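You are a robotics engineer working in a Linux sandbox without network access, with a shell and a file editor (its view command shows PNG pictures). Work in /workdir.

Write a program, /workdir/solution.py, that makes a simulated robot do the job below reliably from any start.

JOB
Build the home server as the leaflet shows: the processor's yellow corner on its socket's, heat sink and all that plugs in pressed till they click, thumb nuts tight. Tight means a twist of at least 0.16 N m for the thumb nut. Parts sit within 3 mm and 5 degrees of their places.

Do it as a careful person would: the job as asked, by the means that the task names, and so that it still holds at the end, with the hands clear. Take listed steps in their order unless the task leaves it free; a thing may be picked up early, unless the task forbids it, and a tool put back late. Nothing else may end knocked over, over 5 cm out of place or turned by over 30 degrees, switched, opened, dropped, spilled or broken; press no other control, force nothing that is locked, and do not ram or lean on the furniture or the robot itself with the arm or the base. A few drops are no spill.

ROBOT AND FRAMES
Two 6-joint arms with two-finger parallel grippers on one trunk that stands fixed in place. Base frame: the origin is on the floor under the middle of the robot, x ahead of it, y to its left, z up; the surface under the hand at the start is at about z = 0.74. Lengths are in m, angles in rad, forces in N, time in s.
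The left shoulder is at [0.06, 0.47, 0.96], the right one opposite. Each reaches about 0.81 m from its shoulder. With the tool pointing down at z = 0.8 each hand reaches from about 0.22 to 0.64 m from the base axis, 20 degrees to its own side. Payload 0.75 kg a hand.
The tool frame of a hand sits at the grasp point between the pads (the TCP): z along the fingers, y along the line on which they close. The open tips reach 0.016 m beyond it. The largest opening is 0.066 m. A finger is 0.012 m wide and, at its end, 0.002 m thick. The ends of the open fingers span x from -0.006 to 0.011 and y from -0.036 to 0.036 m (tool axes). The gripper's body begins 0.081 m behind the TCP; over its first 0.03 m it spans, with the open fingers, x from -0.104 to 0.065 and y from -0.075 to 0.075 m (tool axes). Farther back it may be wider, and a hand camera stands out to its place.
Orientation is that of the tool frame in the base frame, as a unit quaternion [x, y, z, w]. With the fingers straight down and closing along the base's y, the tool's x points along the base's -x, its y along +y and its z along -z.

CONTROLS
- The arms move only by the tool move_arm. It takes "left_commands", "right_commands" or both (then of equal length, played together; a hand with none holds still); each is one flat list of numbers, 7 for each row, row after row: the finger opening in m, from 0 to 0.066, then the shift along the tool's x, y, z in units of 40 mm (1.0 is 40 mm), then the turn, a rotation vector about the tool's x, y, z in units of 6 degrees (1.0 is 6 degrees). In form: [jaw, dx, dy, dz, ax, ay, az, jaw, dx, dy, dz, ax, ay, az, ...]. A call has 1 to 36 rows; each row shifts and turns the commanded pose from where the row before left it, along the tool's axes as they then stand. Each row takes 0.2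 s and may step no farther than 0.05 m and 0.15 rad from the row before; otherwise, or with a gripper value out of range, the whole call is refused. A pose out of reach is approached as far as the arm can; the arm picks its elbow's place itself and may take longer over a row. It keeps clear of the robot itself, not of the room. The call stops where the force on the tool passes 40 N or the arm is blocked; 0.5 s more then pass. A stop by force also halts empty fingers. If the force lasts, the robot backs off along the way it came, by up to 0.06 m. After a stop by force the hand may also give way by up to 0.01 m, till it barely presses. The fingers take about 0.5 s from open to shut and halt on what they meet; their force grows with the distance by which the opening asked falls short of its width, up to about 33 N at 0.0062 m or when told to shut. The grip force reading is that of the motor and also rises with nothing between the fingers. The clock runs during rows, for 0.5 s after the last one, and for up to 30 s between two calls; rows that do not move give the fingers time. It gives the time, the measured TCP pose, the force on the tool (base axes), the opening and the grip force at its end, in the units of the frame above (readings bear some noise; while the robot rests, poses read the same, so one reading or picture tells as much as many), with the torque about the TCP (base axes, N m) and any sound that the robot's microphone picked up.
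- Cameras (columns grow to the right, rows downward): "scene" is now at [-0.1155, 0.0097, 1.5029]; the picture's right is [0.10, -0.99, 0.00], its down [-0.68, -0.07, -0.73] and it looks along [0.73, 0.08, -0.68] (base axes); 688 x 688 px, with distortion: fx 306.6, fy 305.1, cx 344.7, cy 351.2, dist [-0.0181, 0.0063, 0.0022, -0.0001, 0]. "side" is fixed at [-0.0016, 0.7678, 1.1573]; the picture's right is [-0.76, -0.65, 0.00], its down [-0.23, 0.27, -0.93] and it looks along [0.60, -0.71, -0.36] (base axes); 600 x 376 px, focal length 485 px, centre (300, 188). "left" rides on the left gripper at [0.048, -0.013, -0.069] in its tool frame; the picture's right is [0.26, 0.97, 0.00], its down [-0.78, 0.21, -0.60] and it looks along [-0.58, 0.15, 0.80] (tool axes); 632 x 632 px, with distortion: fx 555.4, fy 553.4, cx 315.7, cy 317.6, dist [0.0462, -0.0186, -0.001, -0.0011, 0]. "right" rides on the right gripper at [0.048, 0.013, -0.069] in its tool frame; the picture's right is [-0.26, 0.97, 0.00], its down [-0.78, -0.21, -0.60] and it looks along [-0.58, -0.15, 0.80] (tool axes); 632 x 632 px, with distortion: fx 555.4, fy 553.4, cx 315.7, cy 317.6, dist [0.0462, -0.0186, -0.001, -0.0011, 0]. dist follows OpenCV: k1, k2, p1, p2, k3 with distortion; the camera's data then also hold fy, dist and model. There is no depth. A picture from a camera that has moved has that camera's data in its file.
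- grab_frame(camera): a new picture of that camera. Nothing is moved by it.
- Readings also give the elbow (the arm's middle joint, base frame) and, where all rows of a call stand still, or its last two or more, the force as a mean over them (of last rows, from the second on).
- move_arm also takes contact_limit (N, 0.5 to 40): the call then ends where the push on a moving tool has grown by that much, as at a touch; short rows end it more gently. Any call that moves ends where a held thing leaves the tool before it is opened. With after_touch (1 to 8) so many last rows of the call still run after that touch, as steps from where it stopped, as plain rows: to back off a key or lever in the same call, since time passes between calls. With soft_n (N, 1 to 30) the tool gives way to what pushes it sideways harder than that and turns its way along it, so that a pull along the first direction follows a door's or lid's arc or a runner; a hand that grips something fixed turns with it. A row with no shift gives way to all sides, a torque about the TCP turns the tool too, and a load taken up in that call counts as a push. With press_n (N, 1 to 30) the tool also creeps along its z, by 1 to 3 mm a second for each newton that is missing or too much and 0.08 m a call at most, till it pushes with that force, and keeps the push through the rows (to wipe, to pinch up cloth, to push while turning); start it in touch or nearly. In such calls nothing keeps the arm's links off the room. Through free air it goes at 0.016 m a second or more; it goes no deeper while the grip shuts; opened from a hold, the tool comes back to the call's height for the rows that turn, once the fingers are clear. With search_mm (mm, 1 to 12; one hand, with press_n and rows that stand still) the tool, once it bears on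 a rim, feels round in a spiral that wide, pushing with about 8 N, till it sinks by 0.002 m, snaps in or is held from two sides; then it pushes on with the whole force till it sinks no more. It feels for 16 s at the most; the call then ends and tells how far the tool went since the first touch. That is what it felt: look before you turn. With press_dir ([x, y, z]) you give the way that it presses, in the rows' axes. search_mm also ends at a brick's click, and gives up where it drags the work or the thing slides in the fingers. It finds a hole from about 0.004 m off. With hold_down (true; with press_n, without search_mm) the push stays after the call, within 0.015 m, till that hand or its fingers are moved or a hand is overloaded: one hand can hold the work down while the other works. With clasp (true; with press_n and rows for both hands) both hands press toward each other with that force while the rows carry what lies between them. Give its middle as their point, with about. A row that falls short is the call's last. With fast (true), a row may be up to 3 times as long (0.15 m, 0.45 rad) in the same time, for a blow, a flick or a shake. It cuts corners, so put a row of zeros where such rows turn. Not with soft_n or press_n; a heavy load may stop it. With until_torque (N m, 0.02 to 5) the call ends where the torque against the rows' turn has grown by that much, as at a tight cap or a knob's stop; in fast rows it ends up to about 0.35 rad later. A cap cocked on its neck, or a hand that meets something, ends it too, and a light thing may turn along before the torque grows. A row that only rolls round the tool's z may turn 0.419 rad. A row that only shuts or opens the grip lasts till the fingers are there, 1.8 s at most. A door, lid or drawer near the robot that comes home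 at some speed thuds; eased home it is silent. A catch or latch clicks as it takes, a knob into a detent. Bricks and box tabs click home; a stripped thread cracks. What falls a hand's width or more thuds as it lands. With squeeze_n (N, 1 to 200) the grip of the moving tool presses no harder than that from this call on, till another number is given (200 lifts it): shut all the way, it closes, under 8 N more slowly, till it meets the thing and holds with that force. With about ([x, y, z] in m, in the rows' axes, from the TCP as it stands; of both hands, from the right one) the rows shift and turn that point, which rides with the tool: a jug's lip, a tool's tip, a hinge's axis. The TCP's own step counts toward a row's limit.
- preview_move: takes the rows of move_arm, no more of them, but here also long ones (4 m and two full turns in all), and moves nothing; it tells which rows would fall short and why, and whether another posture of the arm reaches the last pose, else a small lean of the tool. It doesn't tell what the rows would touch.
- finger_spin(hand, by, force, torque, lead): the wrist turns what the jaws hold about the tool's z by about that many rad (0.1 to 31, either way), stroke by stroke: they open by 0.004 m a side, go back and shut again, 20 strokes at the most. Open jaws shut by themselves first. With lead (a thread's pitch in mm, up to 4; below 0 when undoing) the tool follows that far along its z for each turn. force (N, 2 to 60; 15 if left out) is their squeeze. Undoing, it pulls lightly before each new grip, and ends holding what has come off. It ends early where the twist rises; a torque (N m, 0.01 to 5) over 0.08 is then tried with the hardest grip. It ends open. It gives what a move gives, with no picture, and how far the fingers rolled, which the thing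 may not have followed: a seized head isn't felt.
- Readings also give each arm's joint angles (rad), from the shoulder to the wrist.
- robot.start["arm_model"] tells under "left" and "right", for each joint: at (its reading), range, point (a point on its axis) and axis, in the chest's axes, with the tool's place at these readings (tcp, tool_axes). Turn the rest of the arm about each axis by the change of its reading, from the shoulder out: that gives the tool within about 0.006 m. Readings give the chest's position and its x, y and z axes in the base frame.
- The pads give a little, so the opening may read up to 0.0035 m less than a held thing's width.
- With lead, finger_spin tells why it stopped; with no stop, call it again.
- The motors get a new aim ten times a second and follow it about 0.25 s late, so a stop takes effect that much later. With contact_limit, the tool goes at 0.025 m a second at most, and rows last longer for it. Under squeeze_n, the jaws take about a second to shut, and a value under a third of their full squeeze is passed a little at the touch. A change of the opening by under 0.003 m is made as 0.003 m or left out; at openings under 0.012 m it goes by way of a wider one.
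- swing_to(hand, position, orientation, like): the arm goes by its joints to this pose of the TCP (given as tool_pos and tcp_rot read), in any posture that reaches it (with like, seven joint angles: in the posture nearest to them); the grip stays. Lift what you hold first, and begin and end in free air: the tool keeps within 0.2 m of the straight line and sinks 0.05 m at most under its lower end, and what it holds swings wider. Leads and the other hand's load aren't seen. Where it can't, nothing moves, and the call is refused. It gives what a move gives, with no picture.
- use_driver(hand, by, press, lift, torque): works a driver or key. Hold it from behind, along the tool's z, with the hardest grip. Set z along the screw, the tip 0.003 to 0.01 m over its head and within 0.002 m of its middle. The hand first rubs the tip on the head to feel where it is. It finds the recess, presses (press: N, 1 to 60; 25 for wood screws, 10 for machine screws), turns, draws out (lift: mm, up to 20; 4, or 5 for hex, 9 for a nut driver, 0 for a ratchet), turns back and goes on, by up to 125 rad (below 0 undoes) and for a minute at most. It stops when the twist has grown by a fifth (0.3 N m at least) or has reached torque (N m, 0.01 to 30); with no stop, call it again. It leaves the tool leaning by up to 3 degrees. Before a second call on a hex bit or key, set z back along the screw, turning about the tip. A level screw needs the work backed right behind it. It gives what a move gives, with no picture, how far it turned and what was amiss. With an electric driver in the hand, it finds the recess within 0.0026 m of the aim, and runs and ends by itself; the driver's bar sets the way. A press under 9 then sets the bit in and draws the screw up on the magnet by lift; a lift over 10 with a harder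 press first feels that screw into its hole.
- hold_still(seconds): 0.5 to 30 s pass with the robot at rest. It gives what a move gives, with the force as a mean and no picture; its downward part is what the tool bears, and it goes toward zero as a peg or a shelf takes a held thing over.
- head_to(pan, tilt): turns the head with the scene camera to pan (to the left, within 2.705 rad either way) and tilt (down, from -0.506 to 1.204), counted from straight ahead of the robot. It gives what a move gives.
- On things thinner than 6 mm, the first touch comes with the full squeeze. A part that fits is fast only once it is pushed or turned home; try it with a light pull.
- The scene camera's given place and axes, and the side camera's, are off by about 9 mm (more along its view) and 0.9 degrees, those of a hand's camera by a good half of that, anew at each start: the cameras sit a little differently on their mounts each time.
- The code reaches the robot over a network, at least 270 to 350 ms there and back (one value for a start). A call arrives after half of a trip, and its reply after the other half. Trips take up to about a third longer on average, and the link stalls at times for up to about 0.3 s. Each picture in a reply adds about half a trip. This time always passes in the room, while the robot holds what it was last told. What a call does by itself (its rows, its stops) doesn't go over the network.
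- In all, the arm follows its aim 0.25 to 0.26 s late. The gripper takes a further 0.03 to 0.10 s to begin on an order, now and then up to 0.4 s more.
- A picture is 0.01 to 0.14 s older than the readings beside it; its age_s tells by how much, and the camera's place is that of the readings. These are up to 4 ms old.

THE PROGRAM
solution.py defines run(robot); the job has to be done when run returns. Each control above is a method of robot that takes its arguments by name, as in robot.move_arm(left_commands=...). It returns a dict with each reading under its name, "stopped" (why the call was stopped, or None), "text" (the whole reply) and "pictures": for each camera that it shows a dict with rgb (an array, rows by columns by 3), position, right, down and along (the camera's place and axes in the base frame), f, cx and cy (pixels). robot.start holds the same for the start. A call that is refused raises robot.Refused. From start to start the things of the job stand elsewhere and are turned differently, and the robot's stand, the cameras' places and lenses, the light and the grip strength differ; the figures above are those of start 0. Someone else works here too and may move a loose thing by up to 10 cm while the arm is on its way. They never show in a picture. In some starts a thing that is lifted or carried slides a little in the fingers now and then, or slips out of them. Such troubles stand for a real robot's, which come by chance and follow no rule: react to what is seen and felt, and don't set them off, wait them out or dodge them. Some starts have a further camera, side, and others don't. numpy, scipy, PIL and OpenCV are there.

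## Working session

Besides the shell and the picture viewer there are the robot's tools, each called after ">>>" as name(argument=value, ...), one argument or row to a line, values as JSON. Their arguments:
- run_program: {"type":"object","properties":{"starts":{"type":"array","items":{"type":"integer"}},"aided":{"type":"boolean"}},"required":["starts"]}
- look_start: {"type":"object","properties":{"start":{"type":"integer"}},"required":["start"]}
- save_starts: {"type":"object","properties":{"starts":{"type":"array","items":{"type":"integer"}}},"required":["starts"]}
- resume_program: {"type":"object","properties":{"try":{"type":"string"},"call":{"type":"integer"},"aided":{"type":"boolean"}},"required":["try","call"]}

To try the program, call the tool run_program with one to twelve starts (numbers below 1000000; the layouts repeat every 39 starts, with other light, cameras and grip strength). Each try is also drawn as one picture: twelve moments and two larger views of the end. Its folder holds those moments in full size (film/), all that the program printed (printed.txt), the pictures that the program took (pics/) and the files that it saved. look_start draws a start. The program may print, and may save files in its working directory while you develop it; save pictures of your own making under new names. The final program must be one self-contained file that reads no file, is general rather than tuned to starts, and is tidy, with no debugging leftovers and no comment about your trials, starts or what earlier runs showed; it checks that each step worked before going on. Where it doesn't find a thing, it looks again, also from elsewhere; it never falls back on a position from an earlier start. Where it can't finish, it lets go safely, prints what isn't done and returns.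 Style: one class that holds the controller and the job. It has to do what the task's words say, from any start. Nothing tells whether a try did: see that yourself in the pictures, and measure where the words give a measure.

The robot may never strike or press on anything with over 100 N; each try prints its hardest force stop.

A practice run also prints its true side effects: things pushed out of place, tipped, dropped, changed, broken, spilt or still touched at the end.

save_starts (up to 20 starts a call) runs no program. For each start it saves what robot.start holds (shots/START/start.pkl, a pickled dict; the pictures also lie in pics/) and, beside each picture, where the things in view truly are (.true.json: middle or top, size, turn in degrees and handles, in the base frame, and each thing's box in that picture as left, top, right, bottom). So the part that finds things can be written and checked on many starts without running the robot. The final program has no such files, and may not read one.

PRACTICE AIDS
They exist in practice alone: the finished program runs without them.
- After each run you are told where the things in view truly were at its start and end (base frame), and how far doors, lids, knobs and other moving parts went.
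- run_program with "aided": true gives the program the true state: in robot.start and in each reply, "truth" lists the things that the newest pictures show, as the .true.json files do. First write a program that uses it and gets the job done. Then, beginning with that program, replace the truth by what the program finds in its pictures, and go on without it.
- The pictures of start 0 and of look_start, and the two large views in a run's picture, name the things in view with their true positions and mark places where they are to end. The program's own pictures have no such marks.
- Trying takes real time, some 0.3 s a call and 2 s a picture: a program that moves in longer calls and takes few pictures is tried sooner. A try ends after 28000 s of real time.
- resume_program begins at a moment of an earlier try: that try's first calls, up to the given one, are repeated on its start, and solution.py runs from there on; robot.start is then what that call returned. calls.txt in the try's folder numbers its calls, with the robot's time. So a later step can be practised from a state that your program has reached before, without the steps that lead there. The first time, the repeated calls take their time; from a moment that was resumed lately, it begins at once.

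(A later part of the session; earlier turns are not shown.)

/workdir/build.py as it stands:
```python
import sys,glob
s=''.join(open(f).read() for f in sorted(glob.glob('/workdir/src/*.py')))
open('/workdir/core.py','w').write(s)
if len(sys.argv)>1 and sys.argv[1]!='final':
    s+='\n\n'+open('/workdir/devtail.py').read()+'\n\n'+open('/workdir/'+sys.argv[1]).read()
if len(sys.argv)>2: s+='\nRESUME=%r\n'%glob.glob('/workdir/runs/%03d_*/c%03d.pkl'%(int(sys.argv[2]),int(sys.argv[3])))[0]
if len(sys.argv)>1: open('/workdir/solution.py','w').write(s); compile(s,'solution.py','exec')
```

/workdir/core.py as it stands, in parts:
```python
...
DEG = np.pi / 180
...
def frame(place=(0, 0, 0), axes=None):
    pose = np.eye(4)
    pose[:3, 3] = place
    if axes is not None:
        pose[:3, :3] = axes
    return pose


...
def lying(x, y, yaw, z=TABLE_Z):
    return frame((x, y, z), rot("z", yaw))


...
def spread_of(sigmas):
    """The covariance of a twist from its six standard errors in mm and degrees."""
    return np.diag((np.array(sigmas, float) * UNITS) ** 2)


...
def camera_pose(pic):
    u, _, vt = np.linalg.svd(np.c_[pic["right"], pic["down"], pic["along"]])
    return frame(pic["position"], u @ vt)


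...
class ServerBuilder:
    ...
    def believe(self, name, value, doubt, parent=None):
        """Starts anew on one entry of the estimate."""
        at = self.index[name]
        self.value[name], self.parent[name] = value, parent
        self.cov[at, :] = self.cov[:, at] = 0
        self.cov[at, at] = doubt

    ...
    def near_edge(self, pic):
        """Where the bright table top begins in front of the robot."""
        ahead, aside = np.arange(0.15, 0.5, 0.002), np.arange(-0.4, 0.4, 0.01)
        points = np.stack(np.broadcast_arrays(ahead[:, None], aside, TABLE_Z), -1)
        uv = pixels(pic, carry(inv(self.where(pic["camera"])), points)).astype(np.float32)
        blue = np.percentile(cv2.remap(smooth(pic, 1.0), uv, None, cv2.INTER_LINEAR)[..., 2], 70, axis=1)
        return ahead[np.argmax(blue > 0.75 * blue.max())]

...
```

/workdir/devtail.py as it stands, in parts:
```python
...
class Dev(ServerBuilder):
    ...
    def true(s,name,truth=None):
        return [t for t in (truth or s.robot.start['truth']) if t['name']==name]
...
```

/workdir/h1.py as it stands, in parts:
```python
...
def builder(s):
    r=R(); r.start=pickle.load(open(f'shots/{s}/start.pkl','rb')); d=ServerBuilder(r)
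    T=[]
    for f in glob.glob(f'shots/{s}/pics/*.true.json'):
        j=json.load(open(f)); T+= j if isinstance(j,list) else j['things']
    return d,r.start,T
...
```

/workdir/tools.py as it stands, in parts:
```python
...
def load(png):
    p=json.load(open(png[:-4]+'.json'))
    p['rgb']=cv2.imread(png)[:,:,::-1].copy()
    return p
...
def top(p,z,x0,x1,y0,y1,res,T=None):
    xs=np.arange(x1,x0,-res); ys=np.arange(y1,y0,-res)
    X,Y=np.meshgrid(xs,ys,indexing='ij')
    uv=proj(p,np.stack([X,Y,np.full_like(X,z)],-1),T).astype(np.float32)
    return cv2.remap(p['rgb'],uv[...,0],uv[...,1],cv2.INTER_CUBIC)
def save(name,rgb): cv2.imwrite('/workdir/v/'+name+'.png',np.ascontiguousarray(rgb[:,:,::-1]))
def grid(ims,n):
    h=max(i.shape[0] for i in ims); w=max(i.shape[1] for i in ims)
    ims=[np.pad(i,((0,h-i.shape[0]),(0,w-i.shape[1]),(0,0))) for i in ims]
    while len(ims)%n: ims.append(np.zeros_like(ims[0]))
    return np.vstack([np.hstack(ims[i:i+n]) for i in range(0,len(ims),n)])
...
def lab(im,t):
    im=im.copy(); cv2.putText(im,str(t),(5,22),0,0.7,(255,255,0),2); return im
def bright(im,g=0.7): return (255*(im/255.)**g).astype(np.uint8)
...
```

View /workdir/v/a.png

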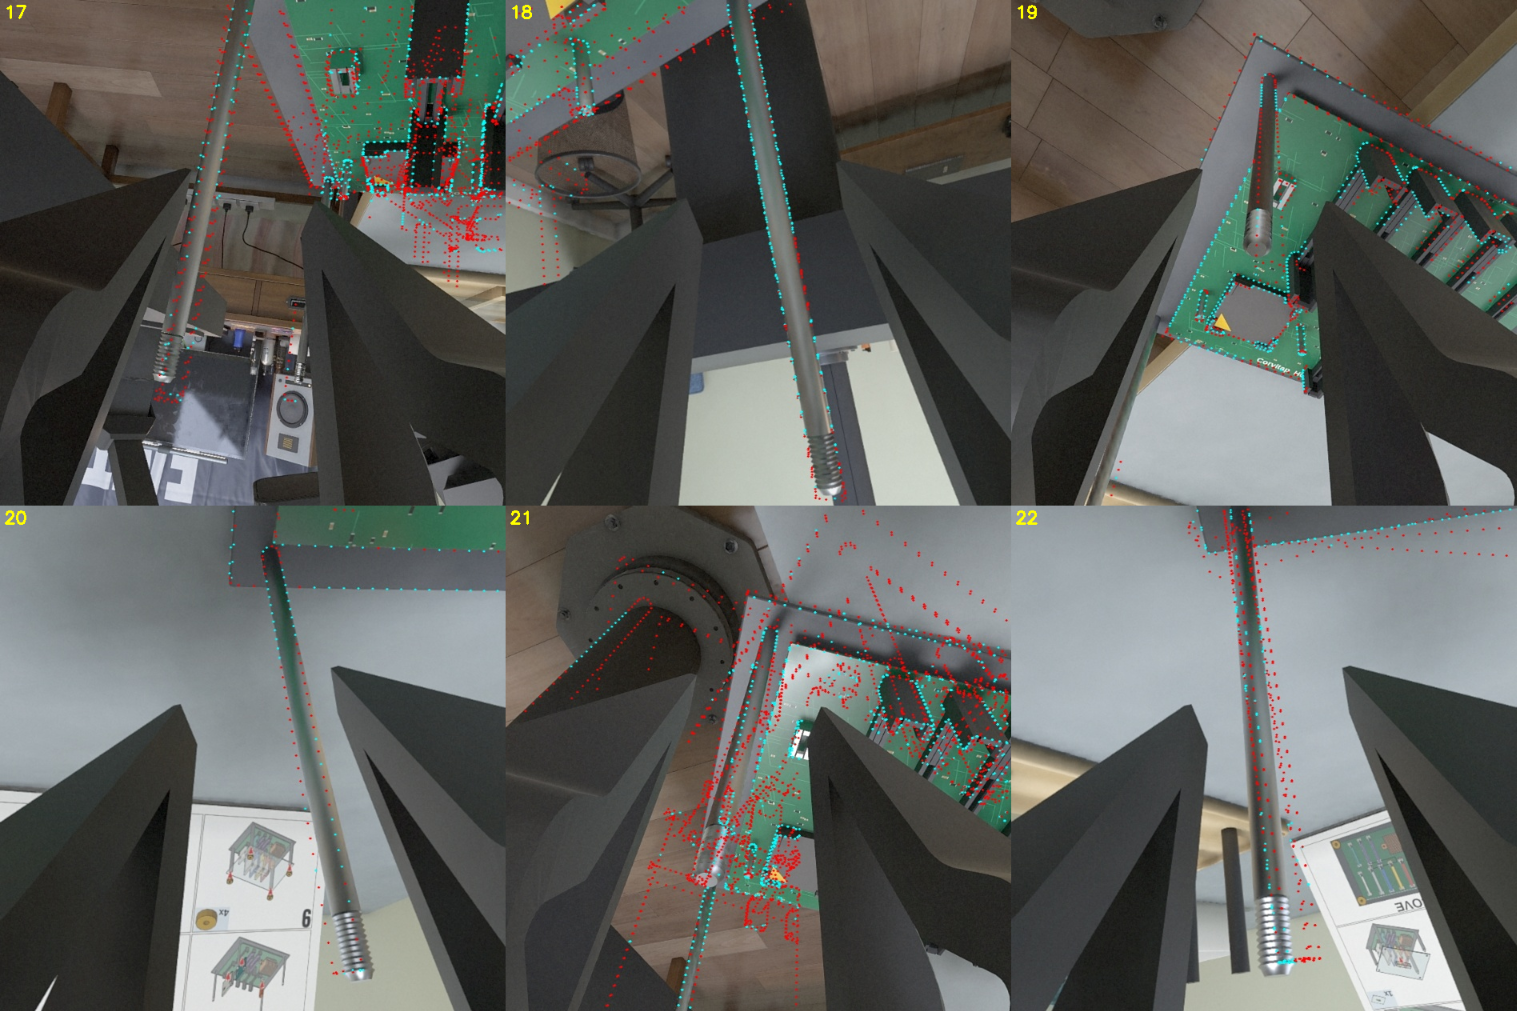

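```bash
cd /workdir && cat pl.py h1.py; cat > t4.py <<'E'
import json,glob,numpy as np
rows=[]
for s in range(39):
    T=json.load(open(f'shots/{s}/pics/000_scene.true.json'))
    T=T if isinstance(T,list) else T.get('truth') or list(T.values())[0]
    g=lambda n:[t for t in T if t['name']==n]
    c=g('server chassis')[0]; p=g('processor'); cv=g('clear cover'); tb=g('spacer tube')
    print(s,'ch',np.round(c['centre'][:2],3),round(c['yaw']),'cpu',p and (np.round(p[0]['centre'][:2],3),round(p[0]['yaw'])),'cover',cv and (np.round(cv[0]['centre'][:2],3),round(cv[0]['yaw'])),'tubes',np.round(np.mean([t['centre'][:2] for t in tb],0),3),len(tb))
E
python3 t4.py | sed 's/array//g'
```

```text
from tools import *
import core,sys
from core import *
from h1 import builder
np.set_printoptions(suppress=True,precision=2,linewidth=200)
def scene(d,cx,cy,yaw,cpu):
    flat=spread_of((1,1,1,.1,.1,.1)); d.nested=set(); d.fitted=set()
    d.believe('chassis',lying(cx,cy,yaw*DEG),flat)
    d.believe('parts tray',lying(*cpu,-90*DEG)@frame((-0.085,-0.005,0)),flat)
    d.believe('cover tray',lying(cpu[0]-0.02,-0.28,-90*DEG),flat)
    for n,p in PARTS.items(): d.believe(n,frame(np.array(p['home'])*MM),flat,p['on'])
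if __name__=='__main__':
  d,st,T=builder(7)
  for cx,cy,yaw in eval(sys.argv[1]):
    scene(d,cx,cy,yaw,(cx+0.135,0.23)); out=[]
    for n in PARTS:
        k=PARTS[n]['kind']
        side='right' if k in('tube','cover') or n in('thumb nut 2','thumb nut 4') else 'left'
        if k=='nut' and side=='right': d.believe(n,frame((0,-0.06,0.13)),0,'chassis')
        m,g,w,place=d.choose_grip(side,n,d.seat(n)); out.append('%5.2f/%2.0f'%(m,np.arccos(-g[2,2])/DEG))
        d.believe(n,inv(d.where('chassis'))@place,0,'chassis')
    print(cx,cy,yaw,' '.join(out),flush=True)
from tools import *
import core,time,sys
from core import *
np.set_printoptions(suppress=True,precision=1)
class R: pass
def builder(s):
    r=R(); r.start=pickle.load(open(f'shots/{s}/start.pkl','rb')); d=ServerBuilder(r)
    T=[]
    for f in glob.glob(f'shots/{s}/pics/*.true.json'):
        j=json.load(open(f)); T+= j if isinstance(j,list) else j['things']
    return d,r.start,T
if __name__=='__main__':
  for s in range(int(sys.argv[1]),39,2):
    d,st,T=builder(s); pic=dict(st['pictures']['scene']); pic['camera']='scene camera'
    d.believe("scene camera", camera_pose(pic), spread_of((7, 7, 12, 0.8, 0.8, 0.8)))
    g=lambda n:[t for t in T if t['name']==n][0]
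    for n,p in PARTS.items():
        d.parent[n]=p['on']
        if n!='clear cover': d.nested.add(n)
    c=g('server chassis'); tru={'chassis':lying(*c['centre'][:2],c['yaw']*DEG)}
    c=g('processor'); tru['parts tray']=lying(*c['centre'][:2],c['yaw']*DEG)@frame((-0.085,-0.005,0))
    cam=inv(camera_pose(pic)); out=[]
    for name,y in (('parts tray',0.27),('chassis',0),('cover tray',-0.3)):
        t=time.time(); best,step=scan(pic,d.model(name),cam,lying(0.47,y,0),0.2)
        fits=[seek(pic,d.model(name),cam@p,spread_of((6,6,3,.5,.5,3)),tries=500,keep=1) for p in best]
        k=int(np.argmax([f['share'] for f in fits])); P=inv(cam)@fits[k]['pose']
        e=apart(P,tru.get(name,lying(0,0,-np.pi/2)))/UNITS
        out.append('%s k%d %s %s t%.0f'%(name[:5],k,np.round([f['share'] for f in fits],2).tolist(),e[[0,1,5]].round().astype(int),time.time()-t))
    print(s,' | '.join(out),flush=True)Traceback (most recent call last):
  File "/workdir/t4.py", line 7, in <module>
    c=g('server chassis')[0]; p=g('processor'); cv=g('clear cover'); tb=g('spacer tube')
      ~^^^^^^^^^^^^^^^^^^
  File "/workdir/t4.py", line 6, in <lambda>
    g=lambda n:[t for t in T if t['name']==n]
                           ^
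TypeError: 'float' object is not iterable
```

```bash
cd /workdir && cat > t4.py <<'E'
from h1 import *
for s in range(39):
    d,st,T=builder(s)
    g=lambda n:[t for t in T if t['name']==n]
    c=g('server chassis')[0]; p=g('processor')[0]; cv=g('clear cover')[0]; tb=g('spacer tube')
    tray=lying(*p['centre'][:2],p['yaw']*DEG)@frame((-0.085,-0.005,0))
    pic=dict(st['pictures']['scene']); pic['camera']='scene camera'; d.believe("scene camera", camera_pose(pic), spread_of((7, 7, 12, 0.8, 0.8, 0.8)))
    tu=np.unique(np.round([t['centre'][:2] for t in tb],3),axis=0)
    print('%2d ch %3.0f %4.0f %4.0f | tray %3.0f %3.0f %4.0f | cover %3.0f %4.0f %4.0f | tubes %3.0f %4.0f n%d | edge %3.0f'%(s,*np.array(c['centre'][:2])*1e3,c['yaw'],*tray[:2,3]*1e3,p['yaw'],*np.array(cv['centre'][:2])*1e3,cv['yaw'],*tu.mean(0)*1e3,len(tu),d.near_edge(pic)*1e3))
E
python3 t4.py
```

```text
 0 ch 502   87  -87 | tray 495 355  -90 | cover 445 -193  -93 | tubes 593 -200 n4 | edge 304
 1 ch 458  -68  -90 | tray 442 216  -92 | cover 394 -359  -90 | tubes 542 -359 n4 | edge 242
 2 ch 475   40  -90 | tray 495 305  -90 | cover 411 -280  -79 | tubes 590 -241 n4 | edge 288
 3 ch 501   28  -93 | tray 480 316  -88 | cover 420 -328   76 | tubes 596 -251 n4 | edge 314
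 4 ch 465   86  -86 | tray 433 368  -87 | cover 411 -182  -90 | tubes 559 -182 n4 | edge 248
 5 ch 483   34  -84 | tray 483 311  -90 | cover 448 -274  -97 | tubes 584 -246 n4 | edge 290
 6 ch 455  -75 -165 | tray 490 213  -85 | cover 455 -345  -90 | tubes 603 -345 n4 | edge 288
 7 ch 443   79  -78 | tray 425 363  -91 | cover 405 -211  -88 | tubes 554 -207 n4 | edge 250
 8 ch 435   32  -85 | tray 490 314  -85 | cover 447 -246  -89 | tubes 595 -243 n4 | edge 298
 9 ch 503   76  -95 | tray 490 366  -87 | cover 429 -227 -178 | tubes 586 -196 n4 | edge 298
10 ch 382   27   98 | tray 433 318  -97 | cover 418 -246   91 | tubes 553 -245 n4 | edge 262
11 ch 499  -20 -174 | tray 495 255  -90 | cover 454 -284  -91 | tubes 602 -285 n4 | edge 276
12 ch 532   28  -83 | tray 524 309  -92 | cover 468 -330 -172 | tubes 637 -257 n4 | edge 350
13 ch 513 -132  172 | tray 481 167  -92 | cover 461 -400  -90 | tubes 609 -401 n4 | edge 292
14 ch 432  -67  -85 | tray 422 207  -91 | cover 374 -416  -90 | tubes 549 -360 n4 | edge 260
15 ch 534 -127   10 | tray 531 160  -92 | cover 498 -399  -89 | tubes 646 -396 n4 | edge 352
16 ch 460  -17  -97 | tray 445 255  -90 | cover 333 -318 -104 | tubes 523 -304 n4 | edge 246
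17 ch 465  -70  -90 | tray 445 205  -90 | cover 376 -334  -92 | tubes 524 -338 n4 | edge 240
18 ch 522   76  -95 | tray 541 367  -88 | cover 477 -196  -90 | tubes 625 -197 n4 | edge 348
19 ch 488   25   14 | tray 528 313  -84 | cover 486 -252  -87 | tubes 633 -244 n4 | edge 346
20 ch 419   35   13 | tray 443 309  -88 | cover 360 -296   92 | tubes 553 -245 n4 | edge 228
21 ch 542   78  -93 | tray 536 364  -84 | cover 500 -198  -92 | tubes 648 -204 n4 | edge 332
22 ch 419   32 -173 | tray 432 318  -96 | cover 408 -243  -90 | tubes 556 -243 n4 | edge 244
23 ch 517   72  -94 | tray 483 362  -87 | cover 455 -195  -90 | tubes 603 -195 n4 | edge 320
24 ch 472   78  -95 | tray 482 357  -87 | cover 419 -236 -174 | tubes 594 -210 n4 | edge 302
25 ch 415  -24 -178 | tray 428 256  -88 | cover 362 -305  177 | tubes 546 -280 n4 | edge 236
26 ch 461  -26    7 | tray 495 255  -90 | cover 458 -305  -89 | tubes 606 -302 n4 | edge 310
27 ch 481 -119   15 | tray 536 158  -91 | cover 460 -436 -176 | tubes 628 -406 n4 | edge 336
28 ch 545   78  -88 | tray 522 364  -93 | cover 505 -314  -94 | tubes 653 -195 n4 | edge 356
29 ch 446  -21  -85 | tray 443 257  -89 | cover 362 -327  -86 | tubes 550 -300 n4 | edge 242
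30 ch 515  -70  -90 | tray 495 205  -90 | cover 431 -398   87 | tubes 592 -334 n4 | edge 312
31 ch 518   34  -85 | tray 477 312  -93 | cover 446 -250  -90 | tubes 594 -249 n4 | edge 304
32 ch 454  -19  -83 | tray 430 265  -95 | cover 405 -295  -90 | tubes 553 -295 n4 | edge 240
33 ch 379 -115  -96 | tray 397 167  -90 | cover 346 -408  -90 | tubes 494 -407 n4 | edge 224
34 ch 377  -25  -86 | tray 395 255  -90 | cover 330 -309 -166 | tubes 503 -295 n4 | edge 222
35 ch 404  -19  -89 | tray 395 255  -90 | cover 357 -302  -90 | tubes 505 -302 n4 | edge 228
36 ch 479   61   -5 | tray 498 358  -91 | cover 462 -193  -91 | tubes 609 -195 n4 | edge 298
37 ch 452  -67  -94 | tray 433 216  -87 | cover 408 -360  -88 | tubes 556 -355 n4 | edge 242
38 ch 445 -125  -86 | tray 442 158  -91 | cover 392 -428  -90 | tubes 555 -404 n4 | edge 248
```

```bash
cd /workdir && python3 build.py && sed -i 's/(cx+0.135,0.23)/(cx+0.09,max(0.23,cy+0.18))/' pl.py && (time python3 pl.py "[(0.40,0.02,-90),(0.40,0.05,-90),(0.45,0.02,-90),(0.45,0.07,-90),(0.45,-0.05,-90),(0.365,0.02,90)]" > a1.txt & python3 pl.py "[(0.37,0.02,0),(0.37,0.02,180),(0.42,0.04,0),(0.42,0.04,180),(0.47,0.07,0),(0.47,-0.07,0)]" > a2.txt; wait; cat a1.txt a2.txt)
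```

```text
0.4 0.02 -90 -1.18/ 0  0.96/ 0  1.68/ 0  1.03/ 0  0.67/32  0.75/ 0  1.30/ 6  1.32/24  0.43/ 8  0.90/ 8  0.91/ 0  1.28/60  1.43/18  1.49/36  1.48/ 0  1.62/18  0.91/ 0  0.50/ 0  0.91/ 0  0.63/ 0
0.4 0.05 -90 -1.18/ 0  0.96/ 0  1.68/ 0  1.03/ 0  1.30/24  1.64/ 0  1.30/ 6  1.50/16  0.90/ 8  0.91/ 0  0.91/ 0  0.86/60  1.45/24  1.52/42  1.48/ 0  1.62/24  0.91/ 0 -9.00/ 0  0.91/ 0 -9.00/ 0
0.45 0.02 -90 -1.18/ 0  0.96/ 0  1.60/ 0  0.50/ 8 -9.00/ 0 -1.72/16  0.98/18  0.85/32 -1.80/24 -1.15/16  0.74/ 8 -9.00/18  1.48/30  1.52/42  1.48/ 6  1.54/24 -9.00/ 0 -9.00/ 0  0.90/ 0 -9.00/ 0
0.45 0.07 -90 -1.18/ 0  0.95/ 0  1.68/ 0  1.04/ 0  1.27/24  1.37/ 0  0.97/12  1.35/16  0.61/ 8  0.90/ 8  0.90/ 8 -9.00/18  1.52/36  1.46/60  1.48/ 6  1.45/36  0.91/ 0 -9.00/ 0  0.90/ 0 -9.00/ 0
0.45 -0.05 -90 -1.18/ 0  0.95/ 6  0.91/24 -9.00/ 0 -9.00/ 0 -9.00/ 0  0.98/18 -9.00/ 0 -9.00/ 8 -9.00/ 0 -1.79/24  1.35/48  1.46/18  1.45/24  1.47/ 6  1.63/ 6 -9.00/ 0  0.64/ 0  0.91/ 0  0.90/ 0
0.365 0.02 90 -1.18/ 6  0.94/12  1.65/ 0  1.01/ 0  1.65/ 0  1.64/ 0  1.30/18  1.64/ 0  0.91/ 0  0.89/ 0  0.89/ 0  1.48/ 0  1.47/30  1.47/12  1.43/60  1.59/ 6 -9.00/ 0 -9.00/ 0 -9.00/ 0 -9.00/ 0
0.37 0.02 0 -1.18/ 0  0.95/ 0  1.61/ 0  0.65/ 0  1.65/ 0  1.29/ 8  1.30/ 6  1.64/ 0  0.92/ 0  0.88/ 0  0.92/ 0  1.46/24  1.43/54  1.48/ 0  1.43/18  1.64/12  0.91/ 0 -9.00/ 0  0.56/ 0  0.24/ 0
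0.37 0.02 180 -1.18/ 0  0.95/ 0  1.68/ 0  1.04/ 0  1.65/ 0  1.64/ 0  1.07/12  1.64/ 0  0.91/ 8  0.87/ 8  0.53/ 8  1.43/18  1.48/ 0  1.43/54  1.46/24  1.62/12 -9.00/ 0 -9.00/ 0  0.90/ 0 -9.00/ 0
0.42 0.04 0 -1.18/ 0  0.95/ 0  1.20/ 0 -2.65/ 8  1.39/ 0 -1.66/16  1.19/ 6  1.64/ 0  0.91/ 0  0.88/ 0  0.88/ 0  1.49/36  0.94/60  1.48/ 0  1.48/30  1.43/30  0.91/ 0 -9.00/ 0  0.50/ 0 -9.00/ 0
0.42 0.04 180 -1.18/ 0  0.95/ 0  1.68/ 0  1.04/ 0  1.64/ 0  1.64/ 0  0.96/24  1.57/ 8  0.82/ 8  0.57/ 8 -1.15/16  1.48/30  1.48/ 6  0.94/60  1.49/36  1.60/36 -9.00/ 0 -9.00/ 0  0.30/ 0 -9.00/ 0
0.47 0.07 0 -1.18/ 0  0.95/ 0 -9.00/ 0 -9.00/ 0  0.99/ 8 -9.00/ 0  0.89/18  0.97/ 8  0.55/ 8  0.87/ 8  0.87/ 8  1.48/54 -9.00/18  1.47/12  1.48/48 -9.00/ 0  0.90/ 0 -9.00/ 0  0.54/ 0 -9.00/ 0
0.47 -0.07 0 -9.00/ 0 -9.00/ 0 -9.00/ 0 -9.00/ 0 -9.00/ 0 -9.00/ 0 -9.00/18 -9.00/ 8 -9.00/16 -9.00/ 8 -9.00/ 8  1.45/24  1.34/48  1.46/12  1.45/24  1.63/ 6  0.91/ 0 -9.00/ 0 -9.00/ 0 -9.00/ 0
real	0m55.343s
user	0m53.801s
sys	0m1.049s
```

```bash
cd /workdir && cat > t5.py <<'E'
from tools import *
ims=[]
for s in (21,27,18,0):
    p=load(f'shots/{s}/pics/000_scene.png')
    im=bright(top(p,0.74,0.2,1.0,-0.85,0.85,0.002),0.7).copy()
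    for y in np.arange(-0.8,0.81,0.1):
        u=int((0.85-y)/0.002); cv2.putText(im,'%.1f'%y,(u-12,12),0,0.35,(255,255,0))
        for x in np.arange(0.3,1.0,0.1): cv2.drawMarker(im,(u,int((1.0-x)/0.002)),(255,0,0),0,5)
    for x in np.arange(0.3,1.0,0.1): cv2.putText(im,'%.1f'%x,(0,int((1.0-x)/0.002)+4),0,0.35,(255,255,0))
    ims.append(lab(im,'   %d'%s))
save('a',grid(ims,2))
E
python3 t5.py
```

```text
(no output)
```

View /workdir/v/a.png

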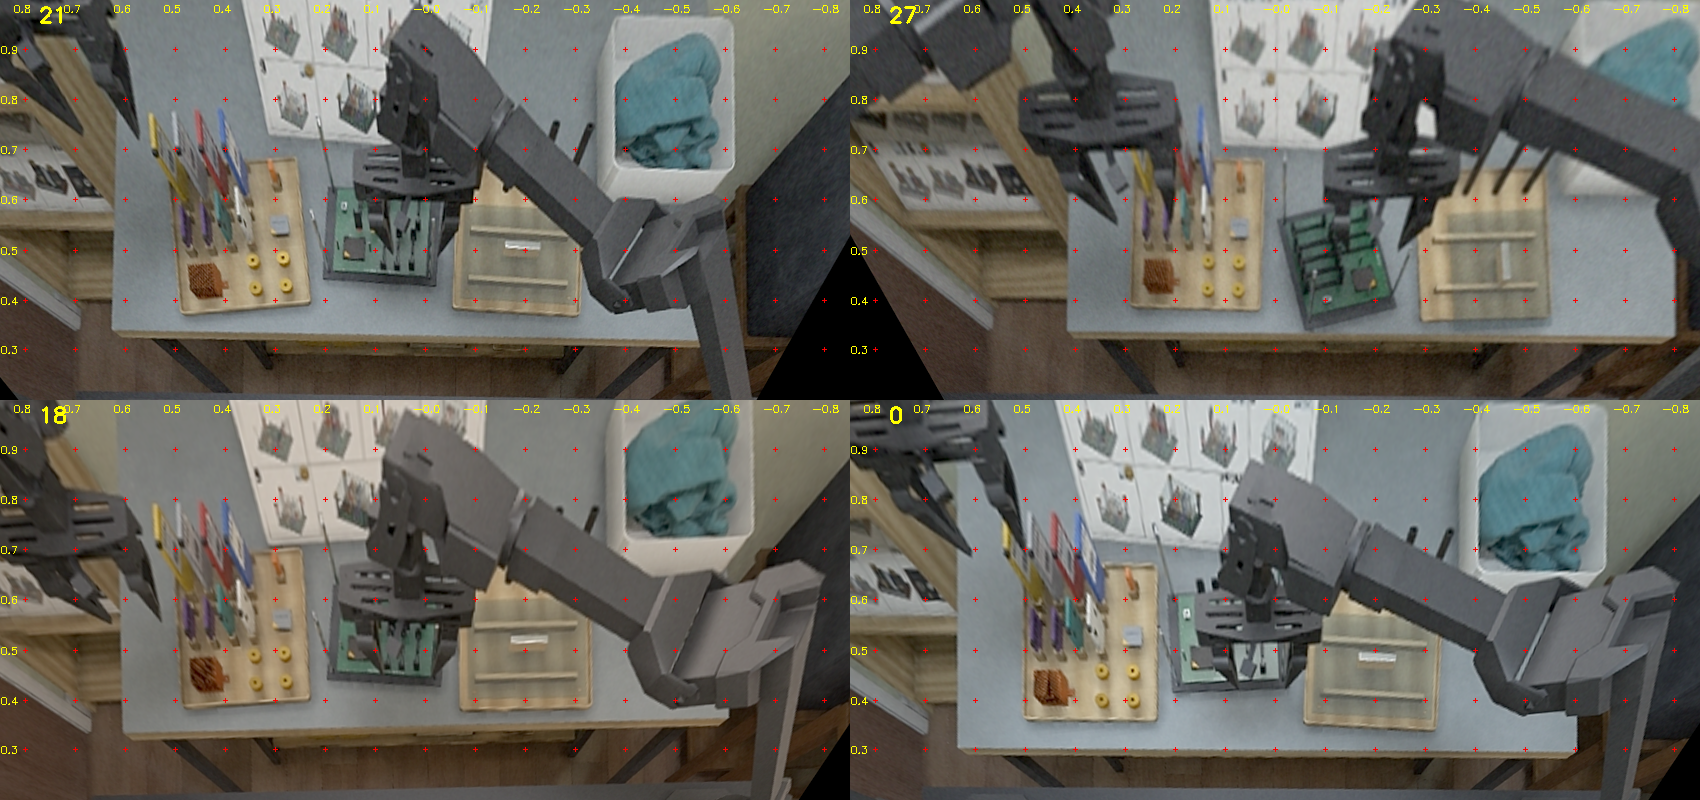

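```bash
cd /workdir && cat > t6.py <<'E'
from h1 import *
for s in (2,3,9,12,14,16,20,24,25,27,28,29,30,34,35):
    d,st,T=builder(s); c=[t for t in T if t['name']=='clear cover'][0]; print(s,c['centre'],c['tilt'],end=' | ')
E
python3 t6.py; echo; for r in 13 14 15 16 17 18 19 20; do f=$(ls -d runs/$(printf %03d $r)_*); echo $f; grep ' pic ' $f/printed.txt | sed 's/.* pic [0-9]* //; s/ count / /; s/ move.*//; s/share //' | awk '{n=$0; sub(/ [0-9.]+ [0-9]+$/,"",n); a[n]=a[n]" "$(NF-1)"/"$NF} END{for(k in a) print "  "k":"substr(a[k],1,150)}' | sort; done 2>/dev/null | cut -c1-190 | tail -75
```

```text
2 [0.411, -0.28, 0.771] 0 | 3 [0.42, -0.328, 0.771] 0 | 9 [0.429, -0.227, 0.771] 0 | 12 [0.468, -0.33, 0.771] 0 | 14 [0.374, -0.416, 0.771] 0 | 16 [0.333, -0.318, 0.771] 0 | 20 [0.36, -0.296, 0.771] 0 | 24 [0.419, -0.236, 0.771] 0 | 25 [0.362, -0.305, 0.771] 0 | 27 [0.46, -0.436, 0.771] 0 | 28 [0.505, -0.314, 0.769] 8 | 29 [0.362, -0.327, 0.771] 0 | 30 [0.431, -0.398, 0.771] 0 | 34 [0.33, -0.309, 0.771] 0 | 35 [0.357, -0.302, 0.771] 0 | 
  left  heat sink: 0.69/90 0.47/60 0.37/47 0.46/60 0.41/53 0.42/55 0.36/47
  left  parts tray: 0.62/349 0.72/404 0.62/379 0.66/341 0.68/63 0.66/261
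  left  processor: 0.71/80 0.49/37 0.53/40
  right chassis: 0.74/498 0.70/407 0.70/411 0.71/465 0.70/418 0.70/414 0.72/438 0.70/424 0.72/436 0.73/429
  right cover tray: 0.89/269 0.90/118 0.91/230
  right heat sink: 0.55/84 0.53/81 0.44/68 0.51/79 0.43/65 0.53/82
  right processor: 0.56/37 0.55/38 0.89/95
runs/014_start7
  left  chassis: 0.67/491 0.77/227 0.79/222 0.80/277 0.80/274 0.60/99 0.60/98 0.43/84 0.46/79
  left  controller card: 0.75/59
  left  first memory module: 0.53/41 0.72/48 0.70/47 0.70/47 0.70/47
  left  heat sink: 0.78/188 0.70/209 0.71/212 0.72/213 0.72/212
  left  parts tray: 0.62/348 0.71/377 0.66/389 0.68/349 0.68/61 0.71/326 0.56/66 0.42/64 0.69/183
  left  processor: 0.71/79 0.81/61 0.81/61 0.86/66 0.86/66
  left  second memory module: 0.49/48 0.61/40 0.61/40 0.58/37 0.57/36
  right chassis: 0.74/512 0.71/402 0.71/465 0.70/420 0.71/408 0.72/218 0.71/275 0.61/149 0.65/192
  right cover tray: 0.89/268 0.89/119 0.92/234
  right first memory module: 0.56/59 0.71/104
  right heat sink: 0.64/164 0.65/168
  right processor: 0.80/58 0.89/96
  right second memory module: 0.58/54 0.82/101
runs/015_start7
  left  chassis: 0.77/154 0.81/135
  left  controller card: 0.78/68 0.82/24 0.79/23 0.90/28 0.90/29
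  left  parts tray: 0.67/191
runs/016_start7
  left  chassis: 0.77/143 0.81/144 0.72/184 0.63/118 0.51/86 0.52/110 0.48/92 0.53/114 0.50/93
  left  controller card: 0.77/66 0.89/26 0.90/26 0.87/28 0.87/28 0.82/58
  left  network card: 0.86/61 0.35/15 0.49/16 0.44/14 0.45/14 0.42/13 0.44/14 0.32/10 0.30/10 0.43/13 0.43/14 0.25/8 0.27/10
  left  parts tray: 0.68/194 0.67/145
runs/017_start7
  left  blue drive: 0.42/23
  left  boot stick: 0.28/19 0.44/16 0.43/15 0.67/23 0.71/24
  left  chassis: 0.76/152 0.78/137 0.64/121 0.54/104 0.75/62 0.67/56 0.80/164 0.81/160 0.66/177 0.66/162 0.58/147 0.57/135 0.63/130 0.63/139
  left  controller card: 0.77/68
  left  grey drive: 0.69/54
  left  network card: 0.80/66
  left  parts tray: 0.68/194 0.69/137 0.60/77 0.77/123 0.68/94 0.63/75 0.30/52
  left  red drive: 0.43/33
  left  yellow drive: 0.77/56
  right blue drive: 0.89/111 0.89/110 0.89/129
  right boot stick: 0.76/55
  right chassis: 0.72/211 0.71/233 0.65/208 0.71/245 0.73/321 0.72/250 0.71/247 0.69/235 0.69/238 0.67/243 0.67/242 0.72/274 0.72/276
  right controller card: 0.85/53 0.85/53 0.84/131
  right grey drive: 0.80/122 0.80/122 0.88/135
  right network card: 0.51/36 0.52/37 0.90/125
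  right red drive: 0.90/137 0.91/137 0.91/157
  right yellow drive: 0.84/109 0.81/113 0.94/143
runs/018_start35
  left  chassis: 0.68/506 0.74/13 0.78/11 0.80/7 0.59/4 0.75/466 0.75/471 0.75/456 0.76/483 0.65/11 0.67/11 0.63/10 0.72/11 0.93/9 0.56/4 0.45/7 0.66/10 0.59/8 0.57/8
  left  parts tray: 0.65/343 0.67/369 0.66/364 0.68/358
  left  spacer tube 1: 0.97/60 0.97/61 0.96/60 0.95/59 0.92/57 0.83/63
  left  spacer tube 2: 0.98/64 0.98/64 0.99/49 0.99/48 0.98/49 0.99/50 0.99/49 0.99/49 0.94/48 0.75/54
  left  spacer tube 3: 0.95/53 0.96/52 0.95/53 0.95/52 0.90/47 0.63/41
  left  spacer tube 4: 0.76/49 0.82/53 0.77/50 0.87/55 0.77/51 0.79/51 0.84/54 0.84/55 0.88/55 0.86/56
  right chassis: 0.75/498 0.00/0 0.00/0 0.96/28 0.92/36 0.00/0 0.00/0 0.00/0 0.00/0 0.76/425 0.76/434 0.77/454 0.75/447
  right cover tray: 0.84/208 0.80/141 0.91/261 0.90/82 0.72/103 0.73/51 0.78/47
  right spacer tube 1: 0.93/72
  right spacer tube 2: 0.69/45
  right spacer tube 3: 0.71/59
  right spacer tube 4: 0.80/47
runs/019_start35
  left  chassis: 0.45/298 0.44/296 0.45/296 0.46/317
  left  clear cover: 0.44/136 0.54/169 0.57/178 0.58/179 0.57/168 0.62/251
  right chassis: 0.39/239 0.38/249
  right clear cover: 0.76/319 0.69/134
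  right cover tray: 0.86/80 0.78/18
runs/020_start35
  left  chassis: 0.50/235 0.50/225
  left  clear cover: 0.67/106 0.59/80
  left  parts tray: 0.68/155
  left  thumb nut 3: 0.63/60 0.47/27 0.49/28 0.49/29 0.51/30
  right chassis: 0.61/70 0.64/71 0.66/60
  right clear cover: 0.50/134 0.48/130
  right thumb nut 3: 0.40/27 0.43/28 0.39/24 0.40/24 0.37/24
```

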